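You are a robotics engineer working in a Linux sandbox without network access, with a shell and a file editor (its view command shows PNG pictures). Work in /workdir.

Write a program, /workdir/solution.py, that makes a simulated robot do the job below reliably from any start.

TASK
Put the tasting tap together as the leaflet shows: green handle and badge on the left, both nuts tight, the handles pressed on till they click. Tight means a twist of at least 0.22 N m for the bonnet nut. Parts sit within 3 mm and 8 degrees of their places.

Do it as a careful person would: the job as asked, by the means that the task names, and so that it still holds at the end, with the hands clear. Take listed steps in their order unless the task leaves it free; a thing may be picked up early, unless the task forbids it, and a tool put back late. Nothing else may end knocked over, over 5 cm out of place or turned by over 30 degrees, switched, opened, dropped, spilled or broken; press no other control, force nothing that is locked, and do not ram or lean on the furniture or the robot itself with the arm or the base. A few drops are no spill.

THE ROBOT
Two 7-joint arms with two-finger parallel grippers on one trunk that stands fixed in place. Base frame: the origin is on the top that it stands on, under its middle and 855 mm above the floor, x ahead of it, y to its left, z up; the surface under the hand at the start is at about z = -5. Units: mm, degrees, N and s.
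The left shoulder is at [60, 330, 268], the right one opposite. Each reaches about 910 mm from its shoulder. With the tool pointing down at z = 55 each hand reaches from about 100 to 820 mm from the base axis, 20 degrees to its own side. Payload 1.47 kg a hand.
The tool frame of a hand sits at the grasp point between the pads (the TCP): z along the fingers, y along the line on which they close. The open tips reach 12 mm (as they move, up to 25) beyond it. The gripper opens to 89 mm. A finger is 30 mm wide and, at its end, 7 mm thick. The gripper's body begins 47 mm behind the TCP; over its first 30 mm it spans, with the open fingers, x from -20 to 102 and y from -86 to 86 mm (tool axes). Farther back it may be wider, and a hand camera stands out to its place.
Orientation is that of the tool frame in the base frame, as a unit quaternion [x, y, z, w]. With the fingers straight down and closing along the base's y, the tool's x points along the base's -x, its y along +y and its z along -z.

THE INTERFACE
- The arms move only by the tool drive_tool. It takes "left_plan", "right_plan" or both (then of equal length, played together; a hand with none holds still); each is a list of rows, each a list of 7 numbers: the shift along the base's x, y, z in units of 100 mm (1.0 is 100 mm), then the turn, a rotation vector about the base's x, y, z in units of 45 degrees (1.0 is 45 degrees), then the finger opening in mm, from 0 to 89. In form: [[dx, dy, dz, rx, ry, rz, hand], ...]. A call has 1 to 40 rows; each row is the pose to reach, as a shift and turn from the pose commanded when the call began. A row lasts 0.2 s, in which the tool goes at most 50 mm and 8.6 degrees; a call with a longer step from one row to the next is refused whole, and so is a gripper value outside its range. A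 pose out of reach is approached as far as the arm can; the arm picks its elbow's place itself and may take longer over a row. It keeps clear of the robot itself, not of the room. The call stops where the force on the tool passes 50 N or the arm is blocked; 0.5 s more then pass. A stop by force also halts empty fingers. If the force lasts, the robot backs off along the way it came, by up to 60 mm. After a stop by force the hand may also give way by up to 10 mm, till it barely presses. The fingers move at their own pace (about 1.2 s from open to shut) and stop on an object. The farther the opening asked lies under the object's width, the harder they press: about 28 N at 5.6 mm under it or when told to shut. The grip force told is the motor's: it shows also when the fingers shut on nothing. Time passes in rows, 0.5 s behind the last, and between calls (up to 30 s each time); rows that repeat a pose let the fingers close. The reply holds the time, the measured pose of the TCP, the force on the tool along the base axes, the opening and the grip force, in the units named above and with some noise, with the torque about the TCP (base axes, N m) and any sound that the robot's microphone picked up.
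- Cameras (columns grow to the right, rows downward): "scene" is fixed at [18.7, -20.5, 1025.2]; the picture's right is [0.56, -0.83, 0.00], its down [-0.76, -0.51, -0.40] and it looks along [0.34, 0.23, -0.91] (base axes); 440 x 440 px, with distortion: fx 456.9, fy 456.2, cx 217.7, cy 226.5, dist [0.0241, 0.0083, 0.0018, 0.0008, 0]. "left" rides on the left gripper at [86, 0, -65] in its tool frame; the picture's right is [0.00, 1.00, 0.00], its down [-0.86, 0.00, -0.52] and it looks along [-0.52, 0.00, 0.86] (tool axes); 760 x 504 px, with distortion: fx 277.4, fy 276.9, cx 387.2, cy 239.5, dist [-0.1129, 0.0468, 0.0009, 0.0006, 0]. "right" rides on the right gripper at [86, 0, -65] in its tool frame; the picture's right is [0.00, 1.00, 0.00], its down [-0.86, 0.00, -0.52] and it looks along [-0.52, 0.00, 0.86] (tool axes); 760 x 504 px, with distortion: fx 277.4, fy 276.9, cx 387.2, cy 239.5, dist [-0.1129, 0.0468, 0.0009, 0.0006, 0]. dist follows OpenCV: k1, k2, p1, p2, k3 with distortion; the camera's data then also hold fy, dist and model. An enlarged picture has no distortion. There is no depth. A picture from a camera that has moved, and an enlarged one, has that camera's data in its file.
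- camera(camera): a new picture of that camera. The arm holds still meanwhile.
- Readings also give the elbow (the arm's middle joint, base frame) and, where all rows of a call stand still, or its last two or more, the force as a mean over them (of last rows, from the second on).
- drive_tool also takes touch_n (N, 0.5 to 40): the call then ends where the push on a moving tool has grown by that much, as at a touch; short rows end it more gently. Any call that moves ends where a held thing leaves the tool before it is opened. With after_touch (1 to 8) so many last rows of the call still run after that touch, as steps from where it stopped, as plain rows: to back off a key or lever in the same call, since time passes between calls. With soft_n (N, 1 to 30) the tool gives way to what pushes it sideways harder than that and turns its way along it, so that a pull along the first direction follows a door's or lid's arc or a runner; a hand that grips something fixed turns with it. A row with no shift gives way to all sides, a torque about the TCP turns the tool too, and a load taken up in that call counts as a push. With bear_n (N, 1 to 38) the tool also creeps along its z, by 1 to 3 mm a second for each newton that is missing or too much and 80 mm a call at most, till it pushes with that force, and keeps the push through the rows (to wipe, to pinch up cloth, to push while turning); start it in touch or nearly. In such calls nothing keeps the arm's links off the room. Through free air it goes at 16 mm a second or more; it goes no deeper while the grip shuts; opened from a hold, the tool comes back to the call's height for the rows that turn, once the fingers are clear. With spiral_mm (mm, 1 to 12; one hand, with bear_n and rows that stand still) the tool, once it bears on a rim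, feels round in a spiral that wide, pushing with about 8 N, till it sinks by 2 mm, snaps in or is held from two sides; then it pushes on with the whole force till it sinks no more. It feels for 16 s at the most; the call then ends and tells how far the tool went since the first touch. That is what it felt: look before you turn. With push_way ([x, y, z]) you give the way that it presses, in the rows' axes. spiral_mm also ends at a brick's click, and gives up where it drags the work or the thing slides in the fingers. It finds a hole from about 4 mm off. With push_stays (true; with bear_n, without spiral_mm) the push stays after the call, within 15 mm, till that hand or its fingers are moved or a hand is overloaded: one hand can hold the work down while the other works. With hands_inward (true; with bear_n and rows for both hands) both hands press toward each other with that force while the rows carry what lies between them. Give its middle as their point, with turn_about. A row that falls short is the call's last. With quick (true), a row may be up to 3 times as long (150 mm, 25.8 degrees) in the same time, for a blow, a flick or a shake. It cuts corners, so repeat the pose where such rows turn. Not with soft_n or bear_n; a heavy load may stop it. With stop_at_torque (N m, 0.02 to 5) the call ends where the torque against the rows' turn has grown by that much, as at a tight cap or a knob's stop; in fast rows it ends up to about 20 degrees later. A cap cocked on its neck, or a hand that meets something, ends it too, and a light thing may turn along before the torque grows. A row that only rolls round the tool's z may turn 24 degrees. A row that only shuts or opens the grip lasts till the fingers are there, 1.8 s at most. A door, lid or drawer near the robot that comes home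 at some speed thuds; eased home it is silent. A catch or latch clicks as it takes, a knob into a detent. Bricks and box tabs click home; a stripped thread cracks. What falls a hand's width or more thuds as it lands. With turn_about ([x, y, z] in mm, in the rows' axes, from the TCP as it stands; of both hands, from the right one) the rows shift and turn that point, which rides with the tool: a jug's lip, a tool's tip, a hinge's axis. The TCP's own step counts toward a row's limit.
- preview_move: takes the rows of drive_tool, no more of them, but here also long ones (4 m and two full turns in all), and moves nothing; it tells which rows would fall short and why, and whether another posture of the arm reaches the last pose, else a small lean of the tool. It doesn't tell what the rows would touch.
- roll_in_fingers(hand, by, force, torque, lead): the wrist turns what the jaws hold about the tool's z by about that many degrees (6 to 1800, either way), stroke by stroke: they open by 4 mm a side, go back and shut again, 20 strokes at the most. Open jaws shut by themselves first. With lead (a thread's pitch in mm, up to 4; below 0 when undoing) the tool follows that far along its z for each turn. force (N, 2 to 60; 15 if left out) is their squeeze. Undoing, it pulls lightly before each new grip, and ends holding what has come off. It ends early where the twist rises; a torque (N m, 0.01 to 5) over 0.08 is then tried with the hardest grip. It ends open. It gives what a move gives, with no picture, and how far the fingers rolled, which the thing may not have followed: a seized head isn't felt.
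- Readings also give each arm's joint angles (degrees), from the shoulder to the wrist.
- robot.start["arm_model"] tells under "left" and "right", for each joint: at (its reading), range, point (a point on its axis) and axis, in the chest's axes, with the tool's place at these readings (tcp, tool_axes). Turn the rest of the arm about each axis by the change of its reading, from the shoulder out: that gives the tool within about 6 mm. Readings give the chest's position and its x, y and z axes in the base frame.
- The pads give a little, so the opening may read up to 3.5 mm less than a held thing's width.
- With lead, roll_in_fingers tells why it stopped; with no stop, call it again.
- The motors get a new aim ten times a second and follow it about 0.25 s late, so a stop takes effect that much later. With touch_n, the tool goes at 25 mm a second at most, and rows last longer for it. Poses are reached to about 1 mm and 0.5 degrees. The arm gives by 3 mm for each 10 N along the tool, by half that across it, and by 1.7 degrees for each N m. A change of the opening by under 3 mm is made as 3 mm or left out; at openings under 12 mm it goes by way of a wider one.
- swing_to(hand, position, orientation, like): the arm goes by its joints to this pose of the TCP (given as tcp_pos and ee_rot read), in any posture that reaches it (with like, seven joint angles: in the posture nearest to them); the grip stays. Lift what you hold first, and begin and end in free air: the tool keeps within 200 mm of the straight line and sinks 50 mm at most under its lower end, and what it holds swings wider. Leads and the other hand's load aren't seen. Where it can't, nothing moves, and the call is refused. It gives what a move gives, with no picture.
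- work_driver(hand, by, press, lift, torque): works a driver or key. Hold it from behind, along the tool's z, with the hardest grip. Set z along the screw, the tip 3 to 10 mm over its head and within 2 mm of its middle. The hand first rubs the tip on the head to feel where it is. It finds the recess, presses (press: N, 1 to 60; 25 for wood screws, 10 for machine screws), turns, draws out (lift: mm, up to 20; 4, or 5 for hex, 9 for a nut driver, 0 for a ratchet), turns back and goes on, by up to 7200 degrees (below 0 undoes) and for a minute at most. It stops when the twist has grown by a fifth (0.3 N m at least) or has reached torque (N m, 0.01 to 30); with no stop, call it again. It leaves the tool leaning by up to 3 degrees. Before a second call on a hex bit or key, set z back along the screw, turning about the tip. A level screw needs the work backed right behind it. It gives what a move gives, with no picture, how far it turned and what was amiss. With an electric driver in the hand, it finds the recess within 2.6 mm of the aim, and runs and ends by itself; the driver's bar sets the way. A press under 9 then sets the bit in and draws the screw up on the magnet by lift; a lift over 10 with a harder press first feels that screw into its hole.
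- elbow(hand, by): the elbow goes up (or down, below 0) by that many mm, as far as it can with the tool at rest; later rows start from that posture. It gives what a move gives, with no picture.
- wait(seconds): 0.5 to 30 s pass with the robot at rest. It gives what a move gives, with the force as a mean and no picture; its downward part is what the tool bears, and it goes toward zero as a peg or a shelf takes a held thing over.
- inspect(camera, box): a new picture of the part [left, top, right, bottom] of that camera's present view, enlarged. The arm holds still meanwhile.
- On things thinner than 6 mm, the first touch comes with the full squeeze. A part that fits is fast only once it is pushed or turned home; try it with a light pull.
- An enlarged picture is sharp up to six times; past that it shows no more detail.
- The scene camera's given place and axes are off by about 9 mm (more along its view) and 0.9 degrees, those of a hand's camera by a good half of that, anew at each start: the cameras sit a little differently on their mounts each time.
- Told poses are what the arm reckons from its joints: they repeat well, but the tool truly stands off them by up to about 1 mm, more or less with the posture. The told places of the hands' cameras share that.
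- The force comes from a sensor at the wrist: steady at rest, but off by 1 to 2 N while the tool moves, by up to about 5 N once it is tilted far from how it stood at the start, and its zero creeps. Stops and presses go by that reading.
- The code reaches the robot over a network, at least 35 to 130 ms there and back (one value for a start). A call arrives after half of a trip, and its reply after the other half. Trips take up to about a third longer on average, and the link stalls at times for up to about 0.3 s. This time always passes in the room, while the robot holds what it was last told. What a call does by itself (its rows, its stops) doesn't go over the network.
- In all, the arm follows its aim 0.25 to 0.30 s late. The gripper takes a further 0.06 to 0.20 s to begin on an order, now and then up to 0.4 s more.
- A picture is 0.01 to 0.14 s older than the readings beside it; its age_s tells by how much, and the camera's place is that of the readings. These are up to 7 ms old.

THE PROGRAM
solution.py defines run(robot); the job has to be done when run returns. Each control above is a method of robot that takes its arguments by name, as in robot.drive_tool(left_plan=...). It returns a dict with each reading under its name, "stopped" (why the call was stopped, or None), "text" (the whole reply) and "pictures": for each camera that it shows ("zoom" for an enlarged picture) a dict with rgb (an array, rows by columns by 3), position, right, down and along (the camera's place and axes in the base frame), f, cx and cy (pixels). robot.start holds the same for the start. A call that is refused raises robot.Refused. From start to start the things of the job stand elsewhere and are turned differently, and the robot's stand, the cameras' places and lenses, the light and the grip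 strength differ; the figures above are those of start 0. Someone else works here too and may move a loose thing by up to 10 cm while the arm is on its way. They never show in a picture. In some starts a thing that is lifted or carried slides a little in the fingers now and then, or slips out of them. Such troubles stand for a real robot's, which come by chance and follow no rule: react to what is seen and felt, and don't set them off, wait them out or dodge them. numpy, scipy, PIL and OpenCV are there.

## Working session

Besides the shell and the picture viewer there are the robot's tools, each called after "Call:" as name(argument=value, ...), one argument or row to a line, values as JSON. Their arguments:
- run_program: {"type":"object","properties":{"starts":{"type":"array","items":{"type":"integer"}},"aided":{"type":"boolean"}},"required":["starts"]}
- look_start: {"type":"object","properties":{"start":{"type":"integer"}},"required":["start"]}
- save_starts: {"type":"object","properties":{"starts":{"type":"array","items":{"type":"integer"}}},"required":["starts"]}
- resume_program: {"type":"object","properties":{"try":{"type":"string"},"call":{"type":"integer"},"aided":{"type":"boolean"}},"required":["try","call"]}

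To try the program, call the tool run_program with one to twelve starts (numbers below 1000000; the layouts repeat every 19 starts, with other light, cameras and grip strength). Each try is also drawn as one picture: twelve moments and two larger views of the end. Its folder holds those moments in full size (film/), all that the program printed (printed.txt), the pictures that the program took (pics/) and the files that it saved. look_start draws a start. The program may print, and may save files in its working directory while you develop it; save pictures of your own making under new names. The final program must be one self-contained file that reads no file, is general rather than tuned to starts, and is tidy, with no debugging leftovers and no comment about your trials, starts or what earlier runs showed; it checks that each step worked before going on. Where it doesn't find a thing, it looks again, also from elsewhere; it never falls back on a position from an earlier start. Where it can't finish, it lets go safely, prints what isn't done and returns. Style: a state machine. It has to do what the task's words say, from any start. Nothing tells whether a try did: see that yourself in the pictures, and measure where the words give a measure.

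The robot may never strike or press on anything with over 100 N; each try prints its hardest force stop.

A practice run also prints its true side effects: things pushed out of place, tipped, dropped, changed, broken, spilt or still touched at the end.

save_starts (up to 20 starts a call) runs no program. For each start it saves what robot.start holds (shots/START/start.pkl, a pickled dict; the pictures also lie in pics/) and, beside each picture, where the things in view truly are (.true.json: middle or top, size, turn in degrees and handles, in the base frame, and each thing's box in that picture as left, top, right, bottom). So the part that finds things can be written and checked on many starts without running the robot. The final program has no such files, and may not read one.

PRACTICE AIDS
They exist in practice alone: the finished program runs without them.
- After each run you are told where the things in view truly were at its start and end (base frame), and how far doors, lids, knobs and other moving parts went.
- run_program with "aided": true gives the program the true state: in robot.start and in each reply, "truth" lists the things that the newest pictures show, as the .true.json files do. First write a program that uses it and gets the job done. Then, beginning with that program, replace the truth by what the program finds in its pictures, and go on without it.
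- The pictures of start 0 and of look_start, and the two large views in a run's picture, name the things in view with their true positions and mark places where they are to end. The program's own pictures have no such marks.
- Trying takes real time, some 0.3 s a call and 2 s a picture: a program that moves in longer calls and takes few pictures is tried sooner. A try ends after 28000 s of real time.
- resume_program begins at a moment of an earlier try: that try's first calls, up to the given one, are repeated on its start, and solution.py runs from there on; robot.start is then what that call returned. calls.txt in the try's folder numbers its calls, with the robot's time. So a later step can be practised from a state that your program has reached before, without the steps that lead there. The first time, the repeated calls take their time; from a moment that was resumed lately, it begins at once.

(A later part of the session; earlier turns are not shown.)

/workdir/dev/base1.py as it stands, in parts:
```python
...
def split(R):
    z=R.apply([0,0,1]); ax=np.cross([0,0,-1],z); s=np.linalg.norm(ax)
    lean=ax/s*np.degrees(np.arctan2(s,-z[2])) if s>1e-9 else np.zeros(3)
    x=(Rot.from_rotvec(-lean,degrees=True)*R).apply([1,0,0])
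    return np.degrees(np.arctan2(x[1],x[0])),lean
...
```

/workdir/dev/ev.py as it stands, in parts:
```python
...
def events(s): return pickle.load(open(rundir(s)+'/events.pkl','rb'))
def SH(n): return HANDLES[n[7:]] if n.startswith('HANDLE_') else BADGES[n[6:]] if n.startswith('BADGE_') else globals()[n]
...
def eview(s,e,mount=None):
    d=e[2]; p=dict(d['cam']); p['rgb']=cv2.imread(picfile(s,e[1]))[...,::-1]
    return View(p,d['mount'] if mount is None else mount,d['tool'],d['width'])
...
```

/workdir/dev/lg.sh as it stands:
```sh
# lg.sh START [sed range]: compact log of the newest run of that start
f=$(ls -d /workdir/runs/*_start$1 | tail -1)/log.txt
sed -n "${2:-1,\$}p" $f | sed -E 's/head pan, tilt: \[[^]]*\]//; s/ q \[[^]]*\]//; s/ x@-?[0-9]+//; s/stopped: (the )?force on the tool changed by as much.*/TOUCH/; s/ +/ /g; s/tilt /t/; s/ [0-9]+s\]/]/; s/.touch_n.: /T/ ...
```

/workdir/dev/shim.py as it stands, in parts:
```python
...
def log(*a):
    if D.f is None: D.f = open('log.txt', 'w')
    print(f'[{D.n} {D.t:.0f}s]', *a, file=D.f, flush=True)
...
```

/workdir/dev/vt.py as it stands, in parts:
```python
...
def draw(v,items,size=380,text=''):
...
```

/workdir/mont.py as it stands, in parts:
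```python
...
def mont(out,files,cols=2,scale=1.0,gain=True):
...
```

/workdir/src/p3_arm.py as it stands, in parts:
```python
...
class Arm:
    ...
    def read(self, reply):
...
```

```bash
cd /workdir; n=$(grep -n "TROUBLE" runs/021_start52/log.txt | head -1 | cut -d: -f1); sh dev/lg.sh 52 "$((n-22)),$((n+1))" 130;  n=$(grep -n "TROUBLE" runs/021_start51/log.txt | head -1 | cut -d: -f1); sh dev/lg.sh 51 "$((n-42)),$((n+1))" 150
```

```text
[216] fit HANDLE_green (-11.1,-256.8,1.2 t0.3@108) moved [ 0.9 -0.8 1. ] e0.63 c0.99 s0.62
[216] fit HANDLE_green (-44.3,-177.5,26.1 t103.9@-66) moved [-5.6 -0.9 17.9] e0.25 c0.57 s0.15
[216] fit HANDLE_green (17.3,-301.2,18.8 t94.6@119) moved [-9.9 -7.3 10.6] e0.25 c0.56 s0.16
[216] fit HANDLE_green (-58.7,-293.5,21.2 t97.8@53) moved [ 0.4 0.3 13.1] e0.27 c0.52 s0.17
[216] fit HANDLE_green (42.6,-201.9,17.2 t95.6@-147) moved [ 4.7 -5.1 9. ] e0.24 c0.55 s0.16
[216] fit HANDLE_green (-27.0,-207.5,4.7 t83.2@-69) moved [-0.3 -2.9 -3.5] e0.19 c0.45 s0.10
[217] fit BADGE_white (88.3,-170.8,-0.1 t0.1@-153) moved [-1.7 -0.8 -0.1] e0.76 c0.98 s0.74
[218] fit HANDLE_white (-11.3,-171.8,0.4 t0.3@97) moved [-1.3 -1.8 0.4] e0.62 c0.97 s0.54
[218] fit HANDLE_white (-11.2,-172.8,2.1 t0.4@93) moved [ 0.8 -4.8 1.9] e0.67 c0.96 s0.61
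[218] fit HANDLE_white (-11.2,-211.8,19.4 t95.4@92) moved [ 4.8 -1.1 11.3] e0.29 c0.72 s0.24
[218] fit HANDLE_white (-23.9,-94.7,-14.3 t62.9@-80) moved [ 1.6 -8.6 -22.5] e0.28 c0.84 s0.20
[218] fit HANDLE_white (-73.7,-179.2,14.6 t92.9@34) moved [ 5.6 -12.5 6.4] e0.27 c0.55 s0.18
[218] fit HANDLE_white (48.8,-117.5,14.1 t94.8@-162) moved [ 5.5 -8.9 5.9] e0.25 c0.60 s0.16
[218] STATE approach left bonnet nut
[219] drive r (19.8,-280.4,399.5 t0.2@6) F [ 0.5 -0.4 0. ] w 54.9 
[220] swing r (-70.3,-178.2,98.5 t12.6@-2) F [ 0.2 -0.2 -0.2] w 54.9 dq 1 
[220] STATE grasp left bonnet nut
[222] fit NUT (-73.6,-175.8,-1.2 t0.6@-48) moved [-0.4 1.5 -2. ] e0.66 c0.72 s0.63
[222] fit NUT (-73.3,-175.7,-1.1 t0.7@-87) moved [-0.2 1.5 -1.8] e0.67 c0.72 s0.64
[223] drive r (-70.3,-176.6,62.5 t12.5@-2) F [ 0. -0.4 0.2] w 54.9 {T5} 
[225] fit NUT (-73.4,-175.9,-1.1 t0.6@-49) moved [ 0.1 -0.1 0.1] e0.26 c0.04 s-0.01
[225] fit NUT (-72.9,-175.7,-0.9 t1.0@-117) moved [0.7 0. 0.3] e0.27 c0.04 s-0.01
[225] TROUBLE grasp left bonnet nut Trouble('the left bonnet nut is no longer where it was')
[225] STATE recover left bonnet nut
[239] fit NUT (-29.7,57.7,247.8 t0.3@9) moved [ 0.1 -0. -0. ] e0.97 c0.58 s0.91
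[240] drive r (-26.6,56.0,276.6 t12.0@-32) F [-0.2 0.3 -0.7] w 34.8 
[241] drive r (-27.1,56.7,215.8 t12.1@-32) F [-1. 2.4 0.5] w 34.8 {T5} stopped in row 31 (right hand): the force on the tool changed by as much as was
[242] drive r (-26.7,55.8,215.7 t12.1@-32) F [-0.1 0.1 0.3] w 49.1 
[243] drive r (-26.7,55.4,277.2 t11.6@-31) F [-0.1 -0.2 0. ] w 49.1 
[243] STATE check left bonnet nut
[245] fit NUT (-30.8,58.3,186.9 t0.3@44) moved [-0.8 0.8 -1.1] e0.86 c0.79 s0.84
[245] STATE tighten left bonnet nut
[246] drive r (-26.7,55.6,276.9 t11.6@-31) F [-0.2 -0.1 0.1] w 52.0 
[247] swing r (-30.5,57.9,283.1 t0.2@53) F [ 0.1 -0.1 -0.1] w 52.0 dq 7 
[249] fit NUT (-30.7,57.9,186.8 t0.0@52) moved [-0.7 0.4 -1.2] e0.87 c0.76 s0.83
[250] drive r (-30.5,58.0,214.8 t0.3@34) F [-0.3 0.1 0.1] w 52.0 {T6} 
[251] roll_ r (-29.6,58.8,209.1 t0.9@3) F [-0.3 -0.2 -0.1] w 52.0 {'by': 1260, 'force': 15, 'torque': 0.32, 'lead': 2.0} fingers rolled: 990.0 | strok
[252] roll_ r (-30.0,58.1,208.0 t0.8@5) F [-0.4 -0.1 0. ] w 51.6 {'by': 1260, 'force': 15, 'torque': 0.32, 'lead': 2.0} fingers rolled: 84.0 | strokes
[253] drive r (-29.9,57.6,283.3 t0.8@-4) F [-0.4 -0.2 -0.2] w 51.6 
[253] STATE check left bonnet nut
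[255] fit NUT (-31.0,57.9,180.3 t0.4@14) moved [-1. 0.4 -1.7] e0.85 c0.75 s0.82
[255] STATE find right bonnet nut
[256] swing r (20.3,-278.7,400.0 t0.2@8) F [-0.3 -0.1 -0.2] w 51.6 dq 1 
[259] fit NUT (-97.4,-259.3,19.0 t96.0@24) moved [-2.6 -3.3 1.7] e0.24 c0.91 s0.22
[259] fit NUT (-73.1,-240.0,17.5 t92.4@-128) moved [3.3 2.8 0.2] e0.22 c0.88 s0.19
[259] fit NUT (-72.9,-256.4,19.8 t107.8@156) moved [-3.7 -0.4 2.5] e0.30 c0.88 s0.23
[259] fit NUT (-83.0,-264.9,16.3 t90.6@93) moved [ 1. -1.6 -1. ] e0.21 c1.00 s0.21
[259] fit NUT (-82.6,-252.7,1.6 t0.5@-47) moved [ 1.4 -0.7 1.7] e0.87 c0.88 s0.86
[259] fit NUT (-86.3,-243.6,18.3 t83.9@-64) moved [ 1.3 -0.9 1. ] e0.22 c0.88 s0.19
[259] fit NUT (-83.6,-251.6,16.6 t160.5@133) moved [ 0.4 0.4 -3.4] e0.49 c1.00 s0.41
[260] fit BADGE_green (89.6,-254.1,-0.3 t0.0@27) moved [-0.4 0.9 -0.3] e0.65 c0.94 s0.63
[261] fit HANDLE_green (-10.0,-255.0,0.0 t0.2@89) moved [0. 0. 0.] e0.72 c0.94 s0.69
[262] fit BADGE_white (89.6,-169.6,-0.1 t0.0@-95) moved [-0.4 0.4 -0.1] e0.81 c1.00 s0.81
[263] fit HANDLE_white (-9.9,-170.6,0.3 t0.2@79) moved [ 0.1 -0.6 0.3] e0.63 c0.76 s0.56
[263] fit HANDLE_white (-9.8,-171.2,1.4 t0.3@80) moved [ 2.2 -3.2 1.2] e0.65 c0.76 s0.61
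[263] fit HANDLE_white (-7.0,-204.6,30.5 t107.4@96) moved [-4.5 1.2 22.3] e0.31 c0.64 s0.20
[263] fit HANDLE_white (-21.6,-89.1,21.7 t100.3@-84) moved [ 3.9 -2.9 13.5] e0.28 c0.53 s0.18
[263] fit HANDLE_white (-76.7,-172.8,19.9 t96.1@29) moved [-1.4 2.5 11.7] e0.20 c0.51 s0.10
[263] fit HANDLE_white (46.9,-111.2,15.3 t94.2@-158) moved [ 3.5 -6.5 7.1] e0.30 c0.59 s0.23
[263] STATE approach right bonnet nut
[264] drive r (20.2,-280.4,400.0 t0.2@8) F [-0.3 0. -0.2] w 54.9 
[265] swing r (-82.1,-253.8,99.9 t24.4@-1) F [-0.2 -0.6 -0.2] w 54.9 dq 0 
[265] cpu 5
[265] STATE grasp right bonnet nut
[267] fit NUT (-83.8,-252.9,-0.6 t0.5@-47) moved [-1.2 -0.2 -2.2] e0.44 c0.38 s0.31
[267] fit NUT (-83.5,-253.1,-0.4 t0.5@163) moved [-0.9 -0.4 -2.1] e0.45 c0.38 s0.33
[267] TROUBLE grasp right bonnet nut Trouble('the right bonnet nut is no longer where it was')
[267] STATE recover right bonnet nut
```

```bash
cd /workdir && grep "roll_" runs/021_start51/log.txt | sed 's/.*lead.: 2.0}//' | cut -c1-330; cat > dev/sc.py <<'E'
exec(open('/workdir/dev/ev.py').read())
import collections
R=collections.defaultdict(list)
for s in sys.argv[1:]:
    s=int(s) if s.isdigit() else s
    best={}
    for e in events(s):
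        if e[0]=='fit':
            d=e[2]; sc=d['edges']-.3*(1-d['colour'])**2
            if e[1] not in best or sc>best[e[1]][0]: best[e[1]]=(sc,d)
    for n,(sc,d) in best.items(): R[d['shape'].split('_')[0],d['state']].append((sc,d['edges'],d['colour'],s,n))
for k in sorted(R):
    v=sorted(R[k]); print(*k,len(v),'med %.2f'%np.median([x[0] for x in v]),' '.join('%s:%d e%.2f c%.2f'%(x[3],x[4],x[1],x[2]) for x in v[:3]))
E
python dev/sc.py 51 52 46 42 43; rm -f /tmp/a.png; python - <<'E'
exec(open('dev/ev.py').read())
def last(s,n): return [e for e in events(s) if e[0]=='fit' and e[1]==n][-1]
ims=[]
for s,n in((52,222),(52,225),(51,267),(51,239),(51,245),(51,255)):
    e=last(s,n); ims.append(draw(eview(s,e),[(SH(e[2]['shape']),e[2]['pose'])],300,f'{s} {n}'))
mont('/tmp/a.png',ims,6,1,False)
E
```

```text
  fingers rolled: 990.0 | strokes: 7
  fingers rolled: 84.0 | strokes: 3 | stopped: the twist at the wrist rose to the torque asked for
BADGE carry 8 med 0.85 43:328 e0.81 c0.72 43:340 e0.83 c0.72 46:318 e0.81 c0.81
BADGE check 6 med 0.89 42:390 e0.87 c0.90 43:352 e0.89 c0.95 42:422 e0.89 c0.96
BADGE find 71 med 0.69 52:183 e0.14 c0.12 52:86 e0.15 c0.12 52:120 e0.13 c0.31
BADGE grasp 12 med 0.93 43:318 e0.86 c1.00 42:369 e0.86 c0.91 43:321 e0.87 c1.00
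BADGE insert 8 med 0.85 43:333 e0.81 c0.76 43:344 e0.83 c0.80 43:377 e0.91 c0.50
COLLAR insert 20 med 0.84 43:195 e0.76 c0.75 46:167 e0.79 c0.81 42:194 e0.82 c0.87
COLLARS calibrate 50 med 0.89 43:19 e0.83 c0.79 52:35 e0.86 c0.69 43:35 e0.86 c0.69
GRID carry 5 med 0.79 43:66 e0.71 c0.94 51:67 e0.78 c0.96 42:66 e0.79 c1.00
GRID check 5 med 0.83 46:79 e0.76 c1.00 42:79 e0.80 c1.00 43:79 e0.83 c1.00
GRID find 5 med 0.78 46:50 e0.75 c1.00 43:50 e0.76 c1.00 51:51 e0.78 c1.00
GRID grasp 10 med 0.79 43:59 e0.71 c0.94 51:60 e0.77 c1.00 51:57 e0.77 c1.00
GRID insert 5 med 0.76 51:72 e0.73 c0.95 46:71 e0.75 c1.00 42:71 e0.76 c0.98
HANDLE carry 9 med 0.74 43:460 e0.77 c0.60 43:452 e0.77 c0.62 43:498 e0.80 c0.52
HANDLE check 17 med 0.73 43:420 e0.00 c0.00 43:430 e0.25 c0.00 43:424 e0.38 c0.00
HANDLE find 120 med 0.65 52:87 e0.12 c0.05 43:682 e0.28 c0.05 43:653 e0.30 c0.03
HANDLE grasp 14 med 0.74 43:442 e0.65 c0.98 43:408 e0.67 c0.96 46:370 e0.68 c0.97
HANDLE insert 6 med 0.72 43:503 e0.73 c0.53 43:464 e0.72 c0.60 46:387 e0.71 c0.78
LEVER carry 10 med 0.85 46:101 e0.73 c0.99 46:131 e0.79 c0.96 43:131 e0.85 c0.97
LEVER find 25 med 0.70 51:122 e0.69 c0.59 42:86 e0.70 c0.58 51:52 e0.70 c0.61
LEVER grasp 20 med 0.79 43:94 e0.75 c0.92 51:129 e0.77 c0.78 46:91 e0.77 c0.87
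LEVER insert 10 med 0.92 51:142 e0.80 c0.98 46:137 e0.83 c1.00 51:107 e0.85 c1.00
NUT carry 8 med 0.94 43:286 e0.87 c0.94 46:273 e0.88 c0.84 43:243 e0.95 c0.83
NUT check 17 med 0.80 42:302 e0.00 c0.00 42:306 e0.29 c0.00 42:309 e0.42 c0.00
NUT find 40 med 0.87 42:260 e0.47 c0.98 42:250 e0.53 c1.00 43:268 e0.75 c0.88
NUT grasp 44 med 0.63 42:298 e0.09 c0.00 43:218 e0.10 c0.00 52:298 e0.26 c0.04
NUT insert 13 med 0.85 46:430 e0.65 c0.54 46:386 e0.67 c0.71 43:463 e0.69 c0.67
NUT tighten 7 med 0.81 43:301 e0.81 c0.69 46:289 e0.82 c0.68 42:349 e0.82 c0.78
RING carry 10 med 0.90 43:160 e0.96 c0.34 42:161 e0.97 c0.34 42:190 e0.93 c0.48
RING check 10 med 0.84 42:172 e0.81 c0.87 46:203 e0.82 c0.78 46:174 e0.84 c0.77
RING find 45 med 0.83 52:182 e0.79 c1.00 52:119 e0.80 c1.00 46:49 e0.80 c1.00
RING grasp 20 med 0.93 51:160 e0.88 c1.00 51:163 e0.89 c0.98 46:182 e0.89 c1.00
RING insert 17 med 0.81 51:204 e0.98 c0.09 52:172 e0.98 c0.12 42:166 e0.97 c0.16
SLOT insert 8 med 0.63 43:376 e0.49 c1.00 43:386 e0.52 c1.00 46:354 e0.58 c1.00
STEM check 12 med 0.89 51:113 e0.67 c0.99 51:148 e0.69 c1.00 52:146 e0.81 c1.00
```

View /tmp/a.png

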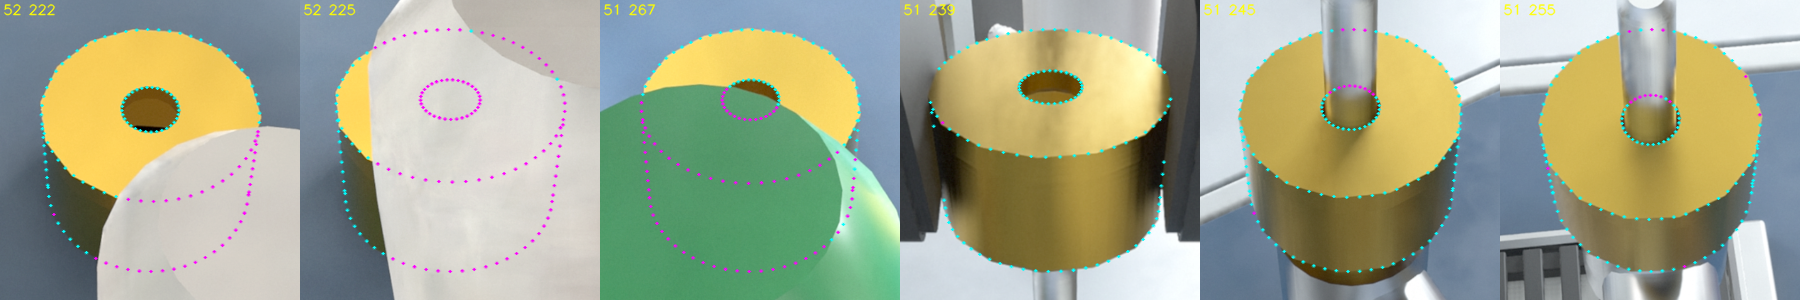

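```bash
cd /workdir && cat > dev/lc.sh <<'E'
# lc.sh START FROMCALL TOCALL [width]: compact log by call numbers, without the finder's fits
f=$(ls -d /workdir/runs/*_start$1 | tail -1)/log.txt
awk -v a=$2 -v b=$3 '{n=substr($1,2)+0} /STATE/{st=$4} n>=a&&n<=b&&!(st=="find"&&$3=="fit"&&ENVIRON["FITS"]=="")' $f | sed -E 's/head pan, tilt: \[[^]]*\]//; s/ q \[[^]]*\]//; s/stopped in row [0-9]+ \([a-z]* hand\): the force on the tool changed.*/TOUCH/; s/; the commanded pose is now the measured one//; s/ +/ /g; s/tilt /t/; s/ [0-9]+s\]/]/; s/\{.touch_n.: ([0-9]+)\}/T/; s/STATE //; s/\[ /[/g; s/ \]/]/g; s/ moved//; s/ F \[-?0\.[0-9]? -?0\.[0-9]? -?0\.[0-9]?\]//' | cut -c1-${4:-150}
E
sh dev/lc.sh 43 316 352
```

```text
[316] swing r (90.3,-253.7,131.3 t0.3@-23 x@-90) w 27.6 dq 3 
[316] grasp green badge
[318] fit BADGE_green (90.6,-253.8,-0.5 t0.0@-137 x@-0) [0.1 -0.3 -0.2] e0.86 c1.00 s0.86
[318] fit BADGE_green (90.6,-253.8,-0.5 t0.0@-126 x@0) [0.1 -0.3 -0.2] e0.86 c1.00 s0.85
[319] drive r (90.6,-253.8,95.9 t0.1@-50 x@-90) w 27.6 T 
[321] fit BADGE_green (90.8,-253.5,-0.9 t0.1@-111 x@-0) [0.2 0.3 -0.4] e0.86 c1.00 s0.85
[321] fit BADGE_green (90.8,-253.5,-0.9 t0.1@-105 x@0) [0.2 0.3 -0.4] e0.87 c1.00 s0.85
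[322] drive r (91.0,-253.7,60.1 t0.1@-50 x@-90) w 27.6 T 
[323] drive r (91.0,-253.7,60.2 t0.1@-50 x@-90) w 8.0 
[324] drive r (91.0,-253.7,60.2 t0.1@-50 x@-90) w 8.0 
[325] drive r (90.7,-254.0,91.1 t0.1@-50 x@-90) F [-1. 0.2 -0.9] w 8.0 
[326] drive r (90.6,-253.6,131.1 t0.1@-50 x@-90) w 8.0 
[326] carry green badge
[328] fit BADGE_green (90.6,-252.8,68.9 t0.0@-104 x@-0) [0.2 0.5 -0.6] e0.80 c0.74 s0.76
[328] fit BADGE_green (90.5,-252.8,68.8 t0.2@91 x@0) [0.1 0.5 -0.8] e0.81 c0.72 s0.78
[328] fit BADGE_green (90.5,-252.8,68.7 t0.2@95 x@0) [0. 0.5 -0.8] e0.81 c0.72 s0.78
[329] swing r (58.8,26.6,317.6 t0.2@-5 x@-90) w 8.0 dq 1 
[330] drive r (59.1,26.0,288.8 t0.2@-94 x@-90) w 8.0 
[330] insert green badge
[332] fit SLOT (59.6,25.6,190.0 t0.0@-93 x@-0) [0.9 -0.9 0.] e0.63 c1.00 s0.61
[333] fit BADGE_green (58.5,26.4,226.2 t0.1@0 x@-0) [-0.3 0.1 0.1] e0.81 c0.76 s0.79
[333] fit BADGE_green (59.1,26.4,226.2 t0.1@145 x@-1) [0.3 0.1 0.1] e0.80 c0.76 s0.78
[333] fit BADGE_green (59.4,26.4,226.2 t0.3@166 x@-2) [0.6 0.1 0.1] e0.80 c0.74 s0.78
[334] drive r (60.0,24.8,287.7 t0.1@-50 x@-90) w 8.0 
[335] drive r (59.8,26.2,262.4 t0.6@-102 x@-90) F [-0.7 1. 0.4] w 8.0 T | TOUCH
[336] drive r (59.9,26.6,261.9 t0.8@-112 x@-90) F [-1.1 2. 0.4] w 8.0 T | TOUCH
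[337] drive r (60.2,25.8,262.6 t0.5@-139 x@-90) F [-0.4 1.4 1.3] w 8.0 T | TOUCH
[337] TROUBLE insert green badge Trouble("the green badge doesn't go in")
[337] recover green badge
[338] drive r (59.3,24.7,321.2 t0.3@-139 x@-90) w 8.0 
[338] carry green badge
[340] fit BADGE_green (59.3,26.0,259.7 t0.2@-121 x@0) [-0.2 0.4 -0.] e0.77 c0.75 s0.74
[340] fit BADGE_green (59.1,24.4,259.7 t2.1@88 x@1) [-0.4 -1.2 -0.] e0.72 c0.78 s0.70
[340] fit BADGE_green (59.1,16.4,260.8 t13.6@90 x@1) [-0.4 -9.2 1.1] e0.83 c0.72 s0.79
[341] swing r (58.7,25.3,288.0 t0.5@-153 x@-90) w 8.0 dq 1 
[341] insert green badge
[343] fit SLOT (59.7,25.7,190.0 t0.0@-93 x@-0) [1. -0.8 -0.] e0.67 c1.00 s0.65
[344] fit BADGE_green (58.6,26.4,225.8 t0.1@-138 x@0) [-0.1 -0.2 -0.] e0.82 c0.77 s0.80
[344] fit BADGE_green (59.6,26.4,225.8 t0.8@175 x@-1) [0.9 -0.3 -0.] e0.81 c0.79 s0.79
[344] fit BADGE_green (59.8,26.4,225.8 t0.8@175 x@-2) [1.1 -0.3 -0.] e0.83 c0.80 s0.82
[345] drive r (59.9,24.3,287.2 t0.3@-139 x@-90) w 8.0 
[346] drive r (59.5,25.9,262.4 t0.6@-139 x@-90) F [-0.8 1.1 0.5] w 8.0 T | TOUCH
[347] drive r (59.2,25.7,262.8 t0.5@-153 x@-90) F [-0.9 2.1 1.3] w 8.0 T | TOUCH
[348] drive r (59.9,27.2,250.2 t0.3@-113 x@-90) F [-1. 0.3 1.] w 8.0 {'bear_n': 10, 'push_way': [0, 0, -1], 'spiral_mm': 3} the right tool went since 
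[349] drive r (59.9,27.2,250.2 t0.3@-113 x@-90) w 22.0 
[350] drive r (59.9,25.0,287.0 t0.4@-121 x@-90) w 22.0 
[350] check green badge
[352] fit BADGE_green (59.0,29.4,188.4 t2.3@-65 x@-0) [0.3 2.9 -1.6] e0.89 c0.95 s0.86
[352] find white badge
```

```bash
cd /workdir && cat >> dev/ev.py <<'E'
def bestfit(s,n): return max((e for e in events(s) if e[0]=='fit' and e[1]==n),key=lambda e:e[2]['edges'])
def show(pairs,size=300,cols=6):
    if os.path.exists('/tmp/a.png'): os.remove('/tmp/a.png')
    ims=[]
    for s,n in pairs: e=bestfit(s,n); ims.append(draw(eview(s,e),[(SH(e[2]['shape']),e[2]['pose'])],size,f"{s} {n} e{e[2]['edges']:.2f}"))
    mont('/tmp/a.png',ims,min(cols,len(ims)),1,False)
E
python -c "
exec(open('dev/ev.py').read())
show([(43,321),(43,332),(43,333),(43,376),(43,352),(46,354)],400,3)"
```

```text
(no output)
```

View /tmp/a.png

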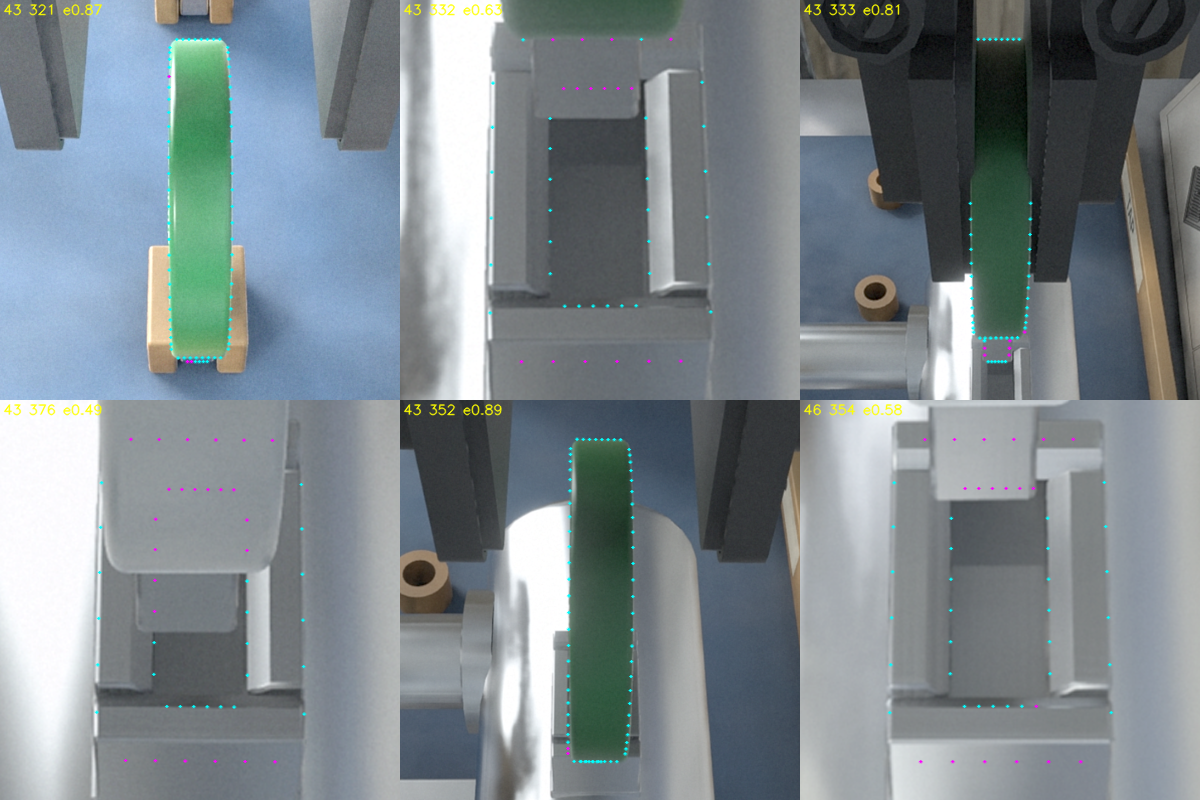

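```bash
cd /workdir && sh dev/lc.sh 43 403 418; echo ...; sh dev/lc.sh 43 440 545 | grep -v "^.* fit .* s-\?0.[0-3]"
```

```text
[403] swing r (-49.5,-243.2,102.5 t27.9@-174 x@7) w 46.0 dq 4 
[403] grasp green handle
[405] fit HANDLE_green (23.3,-236.5,7.1 t85.7@-173 x@-168) [0.3 -1.7 -0.7] e0.63 c0.98 s0.62
[405] fit HANDLE_green (23.2,-235.3,8.0 t86.7@-172 x@-163) [0.2 -0.5 0.1] e0.68 c0.98 s0.68
[406] drive r (-49.6,-244.9,65.9 t28.8@-173 x@8) F [-1.1 0.9 -0.1] w 46.0 T 
[408] fit HANDLE_green (23.2,-235.4,8.2 t86.7@-172 x@-163) [0. -0.1 0.2] e0.67 c0.96 s0.65
[408] fit HANDLE_green (23.3,-235.6,8.3 t86.8@-172 x@-156) [0. -0.2 0.3] e0.67 c0.95 s0.67
[409] drive r (-49.3,-244.9,31.5 t29.0@-173 x@8) F [-0.2 1. 0.4] w 46.0 T 
[410] drive r (-49.4,-244.9,31.4 t29.0@-173 x@8) F [0. 1.1 0.3] w 26.8 
[411] drive r (-49.4,-245.0,31.4 t29.0@-173 x@8) F [-0.1 1. 0.3] w 26.8 
[412] drive r (-49.6,-245.6,61.4 t28.9@-173 x@8) F [-0.4 1.1 -0.2] w 26.8 
[413] drive r (-49.7,-244.1,101.8 t28.9@-173 x@8) w 26.8 
[413] carry green handle
[415] fit HANDLE_green (23.4,-234.6,78.6 t86.8@-173 x@-161) [0.3 -0.1 0.2] e0.81 c1.00 s0.79
[415] fit HANDLE_green (23.4,-234.6,78.8 t87.1@-173 x@-161) [0.3 -0.1 0.5] e0.80 c1.00 s0.80
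[415] fit HANDLE_green (23.4,-234.6,78.8 t87.1@-173 x@-162) [0.3 -0.1 0.5] e0.81 c1.00 s0.81
[416] drive r (-49.9,-244.2,191.7 t28.9@-173 x@8) F [-0.3 1.2 -0.2] w 0.0 | heard: thud | stopped in row 3 (right hand): the held thing left the tool
[416] TROUBLE carry green handle Trouble('the right arm stopped on its way (stopped in row 3 (right hand): the held thing left the tool)')
[416] recover green handle
[417] drive r (-50.3,-243.8,251.9 t28.8@-173 x@8) F [-0.8 1. -0.1] w 0.0 
[418] drive r (-50.3,-243.8,251.8 t28.8@-173 x@8) w 40.0 
[418] check green handle
...
[440] swing r (-91.1,-252.1,101.6 t13.7@-172 x@-172) F [-0.3 1. -0.3] w 46.0 dq 2 
[440] grasp green handle
[442] fit HANDLE_green (-23.7,-244.5,9.4 t85.7@-172 x@-168) [-0.4 -1.8 2.] e0.60 c0.98 s0.56
[442] fit HANDLE_green (-23.2,-243.7,8.9 t86.0@-171 x@-165) [0. -1. 1.6] e0.65 c0.98 s0.65
[443] drive r (-91.0,-254.0,67.4 t14.2@-172 x@-171) w 46.0 T 
[445] fit HANDLE_green (-23.4,-243.9,9.1 t86.0@-171 x@-165) [-0.2 -0.1 0.2] e0.72 c0.97 s0.71
[445] fit HANDLE_green (-24.8,-244.1,9.7 t84.9@-171 x@-166) [-1.6 -0.4 0.8] e0.74 c0.97 s0.74
[446] drive r (-91.2,-254.6,32.5 t14.2@-172 x@-171) F [-0.5 1. 0.2] w 46.0 T 
[447] drive r (-91.2,-254.6,32.6 t14.2@-172 x@-171) w 26.8 
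[448] drive r (-91.2,-254.7,32.6 t14.2@-172 x@-171) F [-0.4 1. 0.3] w 26.8 
[449] drive r (-91.4,-254.7,63.4 t14.2@-172 x@-171) w 26.8 
[450] drive r (-91.8,-254.5,102.9 t14.2@-172 x@-171) F [-0.3 1. -0.3] w 26.8 
[450] carry green handle
[452] fit HANDLE_green (-24.1,-243.7,78.9 t86.1@-171 x@-165) [-0.1 -0.1 -0.2] e0.76 c0.63 s0.71
[452] fit HANDLE_green (-24.0,-243.8,78.9 t86.2@-171 x@-165) [0. -0.1 -0.2] e0.77 c0.62 s0.73
[452] fit HANDLE_green (-23.9,-243.7,78.8 t86.2@-171 x@-166) [0.1 -0.1 -0.3] e0.77 c0.62 s0.72
[453] drive r (-91.2,-253.6,132.9 t14.0@-173 x@-171) F [-0.1 1.5 0.] w 26.8 
[453] REFUSED swing_to it found no way there; nothing
[453] TROUBLE carry green handle Refused('it found no way there; nothing')
[453] recover green handle
[454] drive r (-91.3,-253.9,193.0 t14.0@-173 x@-171) F [-0.4 1. -0.3] w 26.8 
[454] carry green handle
[456] fit HANDLE_green (-24.0,-243.6,168.8 t85.9@-171 x@101) [-0.3 -0.3 -0.2] e0.78 c0.63 s0.73
[456] fit HANDLE_green (-24.3,-243.7,168.9 t85.8@-171 x@101) [-0.6 -0.4 -0.1] e0.77 c0.63 s0.73
[456] fit HANDLE_green (-24.4,-243.7,169.0 t85.8@-171 x@101) [-0.7 -0.3 -0.] e0.77 c0.63 s0.73
[456] REFUSED swing_to it found no way there; nothing
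[456] TROUBLE carry green handle Refused('it found no way there; nothing')
[456] recover green handle
[457] drive r (-91.2,-253.8,253.4 t13.9@-173 x@-171) F [-0.7 1. -0.3] w 26.8 
[457] set_down green handle
[457] TROUBLE set_down green handle Trouble('the right arm finds no way')
[457] recover green handle
[458] drive r (-90.8,-254.1,313.3 t13.9@-173 x@-171) F [-0.4 1. -0.5] w 26.8 
[458] carry green handle
[460] fit HANDLE_green (-23.0,-243.8,288.6 t85.9@-171 x@101) [0.6 0.1 -0.] e0.77 c0.59 s0.71
[460] fit HANDLE_green (-22.8,-243.7,288.6 t86.0@-171 x@101) [0.8 0.1 -0.1] e0.77 c0.60 s0.73
[460] fit HANDLE_green (-22.8,-243.7,288.6 t86.0@-171 x@101) [0.8 0.1 -0.1] e0.77 c0.60 s0.73
[461] swing r (-25.3,39.2,323.4 t71.9@-75 x@106) F [-1.4 -0.6 1.5] w 26.8 dq 4 
[461] insert green handle
[463] fit NUT (-30.8,58.7,181.9 t0.0@-93 x@-0) [-0.8 1.2 -0.1] e0.69 c0.67 s0.63
[464] fit HANDLE_green (-29.9,57.7,252.9 t0.1@173 x@-0) [-0.3 0.1 -0.3] e0.72 c0.60 s0.66
[464] fit HANDLE_green (-29.9,57.7,252.9 t0.1@170 x@0) [-0.3 0.1 -0.3] e0.72 c0.60 s0.67
[464] fit HANDLE_green (-29.9,57.7,252.9 t0.1@169 x@0) [-0.3 0.1 -0.3] e0.72 c0.60 s0.67
[465] drive r (-26.4,40.3,323.3 t71.9@-75 x@106) F [-1.3 -0.5 1.6] w 26.8 
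[466] drive r (-25.4,40.3,288.7 t72.1@-75 x@106) F [-1.7 -1.4 5.5] w 26.8 T 
[467] drive r (-25.4,40.2,288.7 t72.1@-75 x@106) F [-1.4 -0.6 1.8] w 40.4 
[468] drive r (-25.9,39.9,323.9 t71.9@-75 x@106) F [-1.4 -0.6 1.8] w 40.4 
[468] check green handle
[470] fit HANDLE_green (-30.7,58.2,220.5 t0.6@-18 x@-0) [-0.7 0.7 2.5] e0.72 c0.59 s0.65
[470] press green handle
[471] drive r (-26.0,39.7,363.4 t72.0@-75 x@106) F [-1.3 -0.5 1.8] w 40.4 
[472] swing r (-29.5,57.2,357.0 t0.2@18 x@135) w 40.4 dq 7 
[473] drive r (-29.5,57.3,355.9 t0.2@18 x@135) w 0.0 
[474] drive r (-29.7,57.8,326.5 t0.3@18 x@135) F [-0.9 0.8 1.1] w 0.0 T | TOUCH
[475] drive r (-28.3,58.7,326.0 t1.3@-127 x@135) F [-1.3 -0.2 21.9] w 0.0 {'bear_n': 22, 'push_way': [0, 0, -1]} 
[476] drive r (-27.7,59.8,324.9 t1.7@-133 x@135) F [-1.4 -1. 29.7] w 0.0 {'bear_n': 30, 'push_way': [0, 0, -1]} | heard: snap
[477] drive r (-30.3,57.0,351.0 t0.1@-27 x@135) F [-1. 0.6 -0.3] w 0.0 
[478] drive r (-30.3,57.1,351.3 t0.1@-27 x@135) w 40.0 
[478] check green handle
[480] fit HANDLE_green (-31.4,57.7,217.3 t0.3@23 x@-0) [-1.4 0.2 0.3] e0.72 c0.98 s0.72
[480] find white handle
[481] swing r (19.9,-280.0,400.2 t0.0@-90 x@-90) F [-0.7 1.1 -0.2] w 40.0 dq 2 
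[484] approach white handle
[485] drive r (20.0,-279.8,400.2 t0.2@86 x@-90) w 46.0 
[486] swing r (-9.1,-169.8,147.6 t0.4@66 x@-76) w 46.0 dq 2 
[486] grasp white handle
[488] fit HANDLE_white (-9.2,-171.7,3.0 t0.1@98 x@-1) [-0.3 -1.1 0.9] e0.70 c0.93 s0.67
[488] fit HANDLE_white (-9.1,-171.8,4.2 t0.3@-89 x@-1) [-0.2 -1.2 2.1] e0.74 c0.93 s0.69
[489] drive r (-9.2,-171.7,114.2 t0.4@66 x@-76) w 46.0 T 
[491] fit HANDLE_white (-9.3,-171.5,1.7 t0.1@101 x@-1) [-0.1 0.2 -1.3] e0.71 c0.85 s0.69
[491] fit HANDLE_white (-9.2,-171.9,4.0 t0.7@-77 x@-1) [0. -0.2 1.] e0.74 c0.86 s0.70
[492] drive r (-9.4,-171.7,78.4 t0.4@66 x@-76) w 46.0 T 
[493] drive r (-9.4,-171.3,78.2 t0.3@-16 x@-76) F [-1.2 0.8 0.2] w 26.4 
[494] drive r (-9.3,-171.4,78.2 t0.3@-16 x@-76) F [-1.2 0.9 0.2] w 26.4 
[495] drive r (-9.6,-171.5,108.2 t0.1@-42 x@-76) w 26.4 
[496] drive r (-8.8,-171.3,148.1 t0.3@-16 x@-76) w 26.4 
[496] carry white handle
[498] fit HANDLE_white (-9.3,-170.7,69.3 t0.1@-167 x@-1) [-0.5 0.8 -2.] e0.80 c0.52 s0.57
[498] fit HANDLE_white (-9.3,-170.6,69.1 t0.2@142 x@-1) [-0.5 0.9 -2.3] e0.80 c0.52 s0.72
[498] fit HANDLE_white (-9.3,-170.6,69.1 t0.2@138 x@-1) [-0.5 0.9 -2.3] e0.80 c0.52 s0.73
[499] swing r (-29.1,-57.7,422.3 t0.5@-28 x@-75) w 26.0 dq 12 
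[500] drive r (-29.1,-58.6,331.8 t0.3@-42 x@-75) F [-1.1 0.7 -0.3] w 26.0 
[500] insert white handle
[502] fit NUT (-29.9,-58.0,181.9 t0.0@-93 x@-0) [0.1 -0.5 -0.1] e0.76 c0.73 s0.74
[503] fit HANDLE_white (-29.4,-57.6,254.3 t0.2@104 x@-0) [0.4 0.1 1.5] e0.71 c0.53 s0.54
[503] fit HANDLE_white (-29.5,-57.9,254.5 t0.2@88 x@-0) [0.4 -0.2 1.8] e0.72 c0.53 s0.65
[503] fit HANDLE_white (-29.6,-57.8,254.5 t0.2@63 x@-0) [0.2 -0.1 1.7] e0.73 c0.53 s0.66
[504] drive r (-29.1,-58.6,330.4 t0.5@-28 x@-75) F [-1.1 0.8 -0.4] w 26.0 
[505] drive r (-29.1,-58.9,294.9 t0.2@-42 x@-75) F [-0.9 0.2 2.8] w 26.0 T 
[506] drive r (-29.4,-59.0,293.5 t0.2@-42 x@-75) w 40.0 
[507] drive r (-29.4,-59.0,330.0 t0.2@-42 x@-75) F [-1. 0.5 -0.3] w 40.0 
[507] check white handle
[509] fit HANDLE_white (-29.5,-59.1,220.4 t1.0@-65 x@-0) [0.5 -1.6 2.4] e0.75 c0.86 s0.71
[510] swing r (-30.4,-57.4,367.2 t0.3@54 x@170) w 40.0 dq 6 
[512] fit HANDLE_white (-31.7,-57.5,223.2 t0.4@154 x@-0) [-1.7 0. 5.2] e0.81 c1.00 s0.70
[513] swing r (-29.8,-57.8,366.7 t0.1@50 x@-70) w 40.0 dq 10 
[515] fit HANDLE_white (-28.9,-59.9,223.0 t0.4@-62 x@-0) [1.1 -2.4 5.] e0.79 c0.97 s0.68
[515] TROUBLE check white handle Trouble("the white handle isn't on its seat")
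[515] recover white handle
[516] drive r (-29.9,-57.7,426.6 t0.1@51 x@-70) F [-1. 0.6 -0.4] w 40.0 
[517] drive r (-29.9,-57.8,426.8 t0.1@51 x@-70) F [-1.1 0.7 -0.2] w 40.0 
[517] find white handle
[518] swing r (19.6,-281.0,400.0 t0.5@-63 x@-90) F [-1.1 0.4 -0.3] w 40.0 dq 0 
[521] swing l (20.1,249.7,399.6 t0.1@-139 x@90) w 32.8 dq 0 
[524] swing r (-40.6,-124.9,399.8 t0.2@-176 x@-165) w 40.0 dq 1 
[527] swing r (20.0,-279.6,399.8 t0.1@-50 x@-90) w 40.0 dq 1 
[528] swing l (-39.6,95.1,399.7 t0.2@-147 x@165) w 32.8 dq 2 
[534] swing l (20.0,250.4,399.7 t0.2@176 x@90) w 32.8 dq 0 
[535] swing r (30.6,-214.5,400.0 t0.2@-54 x@-10) w 40.0 dq 0 
[539] swing r (20.3,-280.1,400.0 t0.1@-139 x@-90) F [-1. 0.7 -0.1] w 40.0 dq 1 
[540] swing l (30.4,184.8,399.8 t0.2@-134 x@10) w 32.8 dq 1 
[543] TROUBLE find white handle Trouble("the white handle isn't found")
[543] recover white handle
[544] drive l (29.9,185.2,459.8 t0.1@-179 x@10) w 32.8 
[545] drive l (29.9,185.2,459.7 t0.1@-179 x@10) w 40.0 
[545] find white handle
```

```bash
cd /workdir && sed -i 's/s\/ q \\\[\[^]\]\*\\\]\/\/; //' dev/lc.sh; sed -i 's#| cut -c1#| if [ -n "$Q" ]; then cat; else sed -E "s/ q \\[[^]]*\\]//"; fi | cut -c1#' dev/lc.sh; Q=1 sh dev/lc.sh 39 48 100 190; grep -n "REFUSED" -B1 runs/021_start43/log.txt | cut -c1-130
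```

```text
[48] fit COLLARS (-30.3,-0.7,175.7 t0.5@22 x@-0) [-0.3 -0.7 -0.3] e0.85 c0.74 s0.82
[48] find drip grid
[49] swing l (19.6,250.0,399.5 t0.1@40 x@90) q [-20 -36 1 120 1 96 80] w 40.0 dq 1 
[56] approach drip grid
[57] drive l (19.5,250.0,399.5 t0.2@85 x@90) q [-20 -36 1 120 0 96 80] w 28.2 
[58] swing l (71.3,226.0,114.5 t11.6@-179 x@-0) q [-14 -25 0 165 1 29 -5] w 28.2 dq 1 
[58] grasp drip grid
[60] fit GRID (89.9,226.2,0.5 t0.4@-142 x@-0) [1.4 -0.2 -2.8] e0.80 c0.94 s0.76
[60] fit GRID (89.8,226.2,0.5 t0.3@-88 x@-0) [1.3 -0.2 -2.8] e0.80 c0.94 s0.79
[61] drive l (72.5,226.1,76.3 t11.6@-179 x@0) q [-13 -17 0 167 1 18 -5] w 28.2 T 
[63] fit GRID (81.9,230.5,1.5 t0.4@-137 x@0) [-8. 4.3 1.] e0.30 c0.47 s0.15
[63] fit GRID (84.6,227.7,-1.0 t3.4@-76 x@-1) [-5.3 1.5 -1.4] e0.19 c0.47 s0.08
[63] TROUBLE grasp drip grid Trouble('the drip grid is no longer where it was')
[63] recover drip grid
[64] drive l (72.6,226.2,136.8 t11.7@-179 x@0) q [-14 -29 0 163 1 34 -4] w 28.2 
[65] drive l (72.7,226.2,136.7 t11.1@-179 x@0) q [-13 -29 0 163 1 34 -4] w 40.0 
[65] find drip grid
[66] swing l (19.3,249.8,400.1 t0.1@131 x@90) q [-20 -36 0 120 0 96 80] w 40.0 dq 1 
[73] approach drip grid
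[74] drive l (19.6,249.6,399.9 t0.1@130 x@90) q [-20 -36 0 120 0 96 80] w 28.2 
[75] swing l (31.5,196.5,141.1 t11.7@177 x@0) q [-52 -56 47 166 50 56 -35] w 28.2 dq 2 
[76] drive l (30.7,196.3,111.2 t11.6@177 x@-0) q [-51 -51 52 169 55 49 -36] w 28.2 
[76] grasp drip grid
[78] fit GRID (49.2,195.8,0.7 t1.0@143 x@-0) [0.8 0.5 0.5] e0.68 c0.99 s0.65
[78] fit GRID (48.8,195.5,0.8 t0.3@-84 x@-0) [0.4 0.2 0.5] e0.78 c1.00 s0.78
[79] drive l (32.0,195.1,77.8 t11.1@-179 x@-0) q [-45 -36 50 171 50 32 -31] w 28.2 T 
[81] fit GRID (48.8,195.5,0.3 t0.4@-88 x@-0) [-0. -0. -0.4] e0.76 c0.98 s0.76
[81] fit GRID (48.5,195.5,0.3 t0.7@-149 x@0) [-0.3 -0. -0.5] e0.81 c0.98 s0.81
[82] drive l (31.9,195.3,42.0 t11.1@-179 x@-0) q [-39 -19 45 172 45 14 -28] w 28.2 T 
[83] drive l (31.8,195.3,41.9 t11.1@-179 x@-0) q [-39 -19 45 172 45 14 -28] w 8.0 
[84] drive l (31.8,195.3,41.9 t11.1@-179 x@-0) q [-39 -19 45 172 45 14 -28] w 8.0 
[85] drive l (32.6,195.1,72.1 t11.1@-179 x@-0) q [-38 -30 42 172 42 26 -26] w 8.0 
[86] drive l (31.9,195.1,112.1 t11.1@-179 x@-0) q [-37 -42 38 170 38 39 -24] w 8.0 
[86] carry drip grid
[88] fit GRID (48.7,195.4,70.1 t0.4@-88 x@-0) [0.1 0. -0.3] e0.66 c0.91 s0.65
[88] fit GRID (47.8,195.4,70.0 t0.7@-148 x@-0) [-0.8 0.1 -0.4] e0.79 c0.91 s0.78
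[88] fit GRID (47.8,195.4,70.0 t0.7@-148 x@-0) [-0.8 0.1 -0.4] e0.79 c0.91 s0.79
[88] set_down drip grid
[89] swing l (54.3,249.9,102.8 t10.7@-179 x@0) q [-46 -30 34 166 32 32 -32] w 8.0 dq 4 
[90] drive l (54.5,249.6,42.2 t10.7@-179 x@0) q [-47 -12 36 168 34 13 -32] w 8.0 T TOUCH
[91] drive l (54.5,249.7,42.2 t10.7@-179 x@0) q [-47 -12 36 168 34 13 -32] w 22.1 
[92] drive l (53.5,249.4,103.0 t10.8@-179 x@0) q [-45 -30 32 167 32 32 -31] w 22.1 
[92] find drip grid
[93] swing l (19.9,249.6,400.0 t0.0@-90 x@90) q [-20 -36 0 120 0 96 80] w 22.1 dq 1 
[100] approach drip grid
596-[453 782s]     drive r (-91.2,-253.6,132.9 tilt 14.0@-173 x@-171) q [  71  -51  -45  168  -52   50 -129] F [-0.1  1.5  0. ] w 
597:[453 782s] REFUSED swing_to it found no way there; nothing moved
--
604-[456 785s]   fit HANDLE_green (-24.4,-243.7,169.0 tilt 85.8@-171 x@101) moved [-0.7 -0.3 -0. ] e0.77 c0.63 s0.73
605:[456 785s] REFUSED swing_to it found no way there; nothing moved
```

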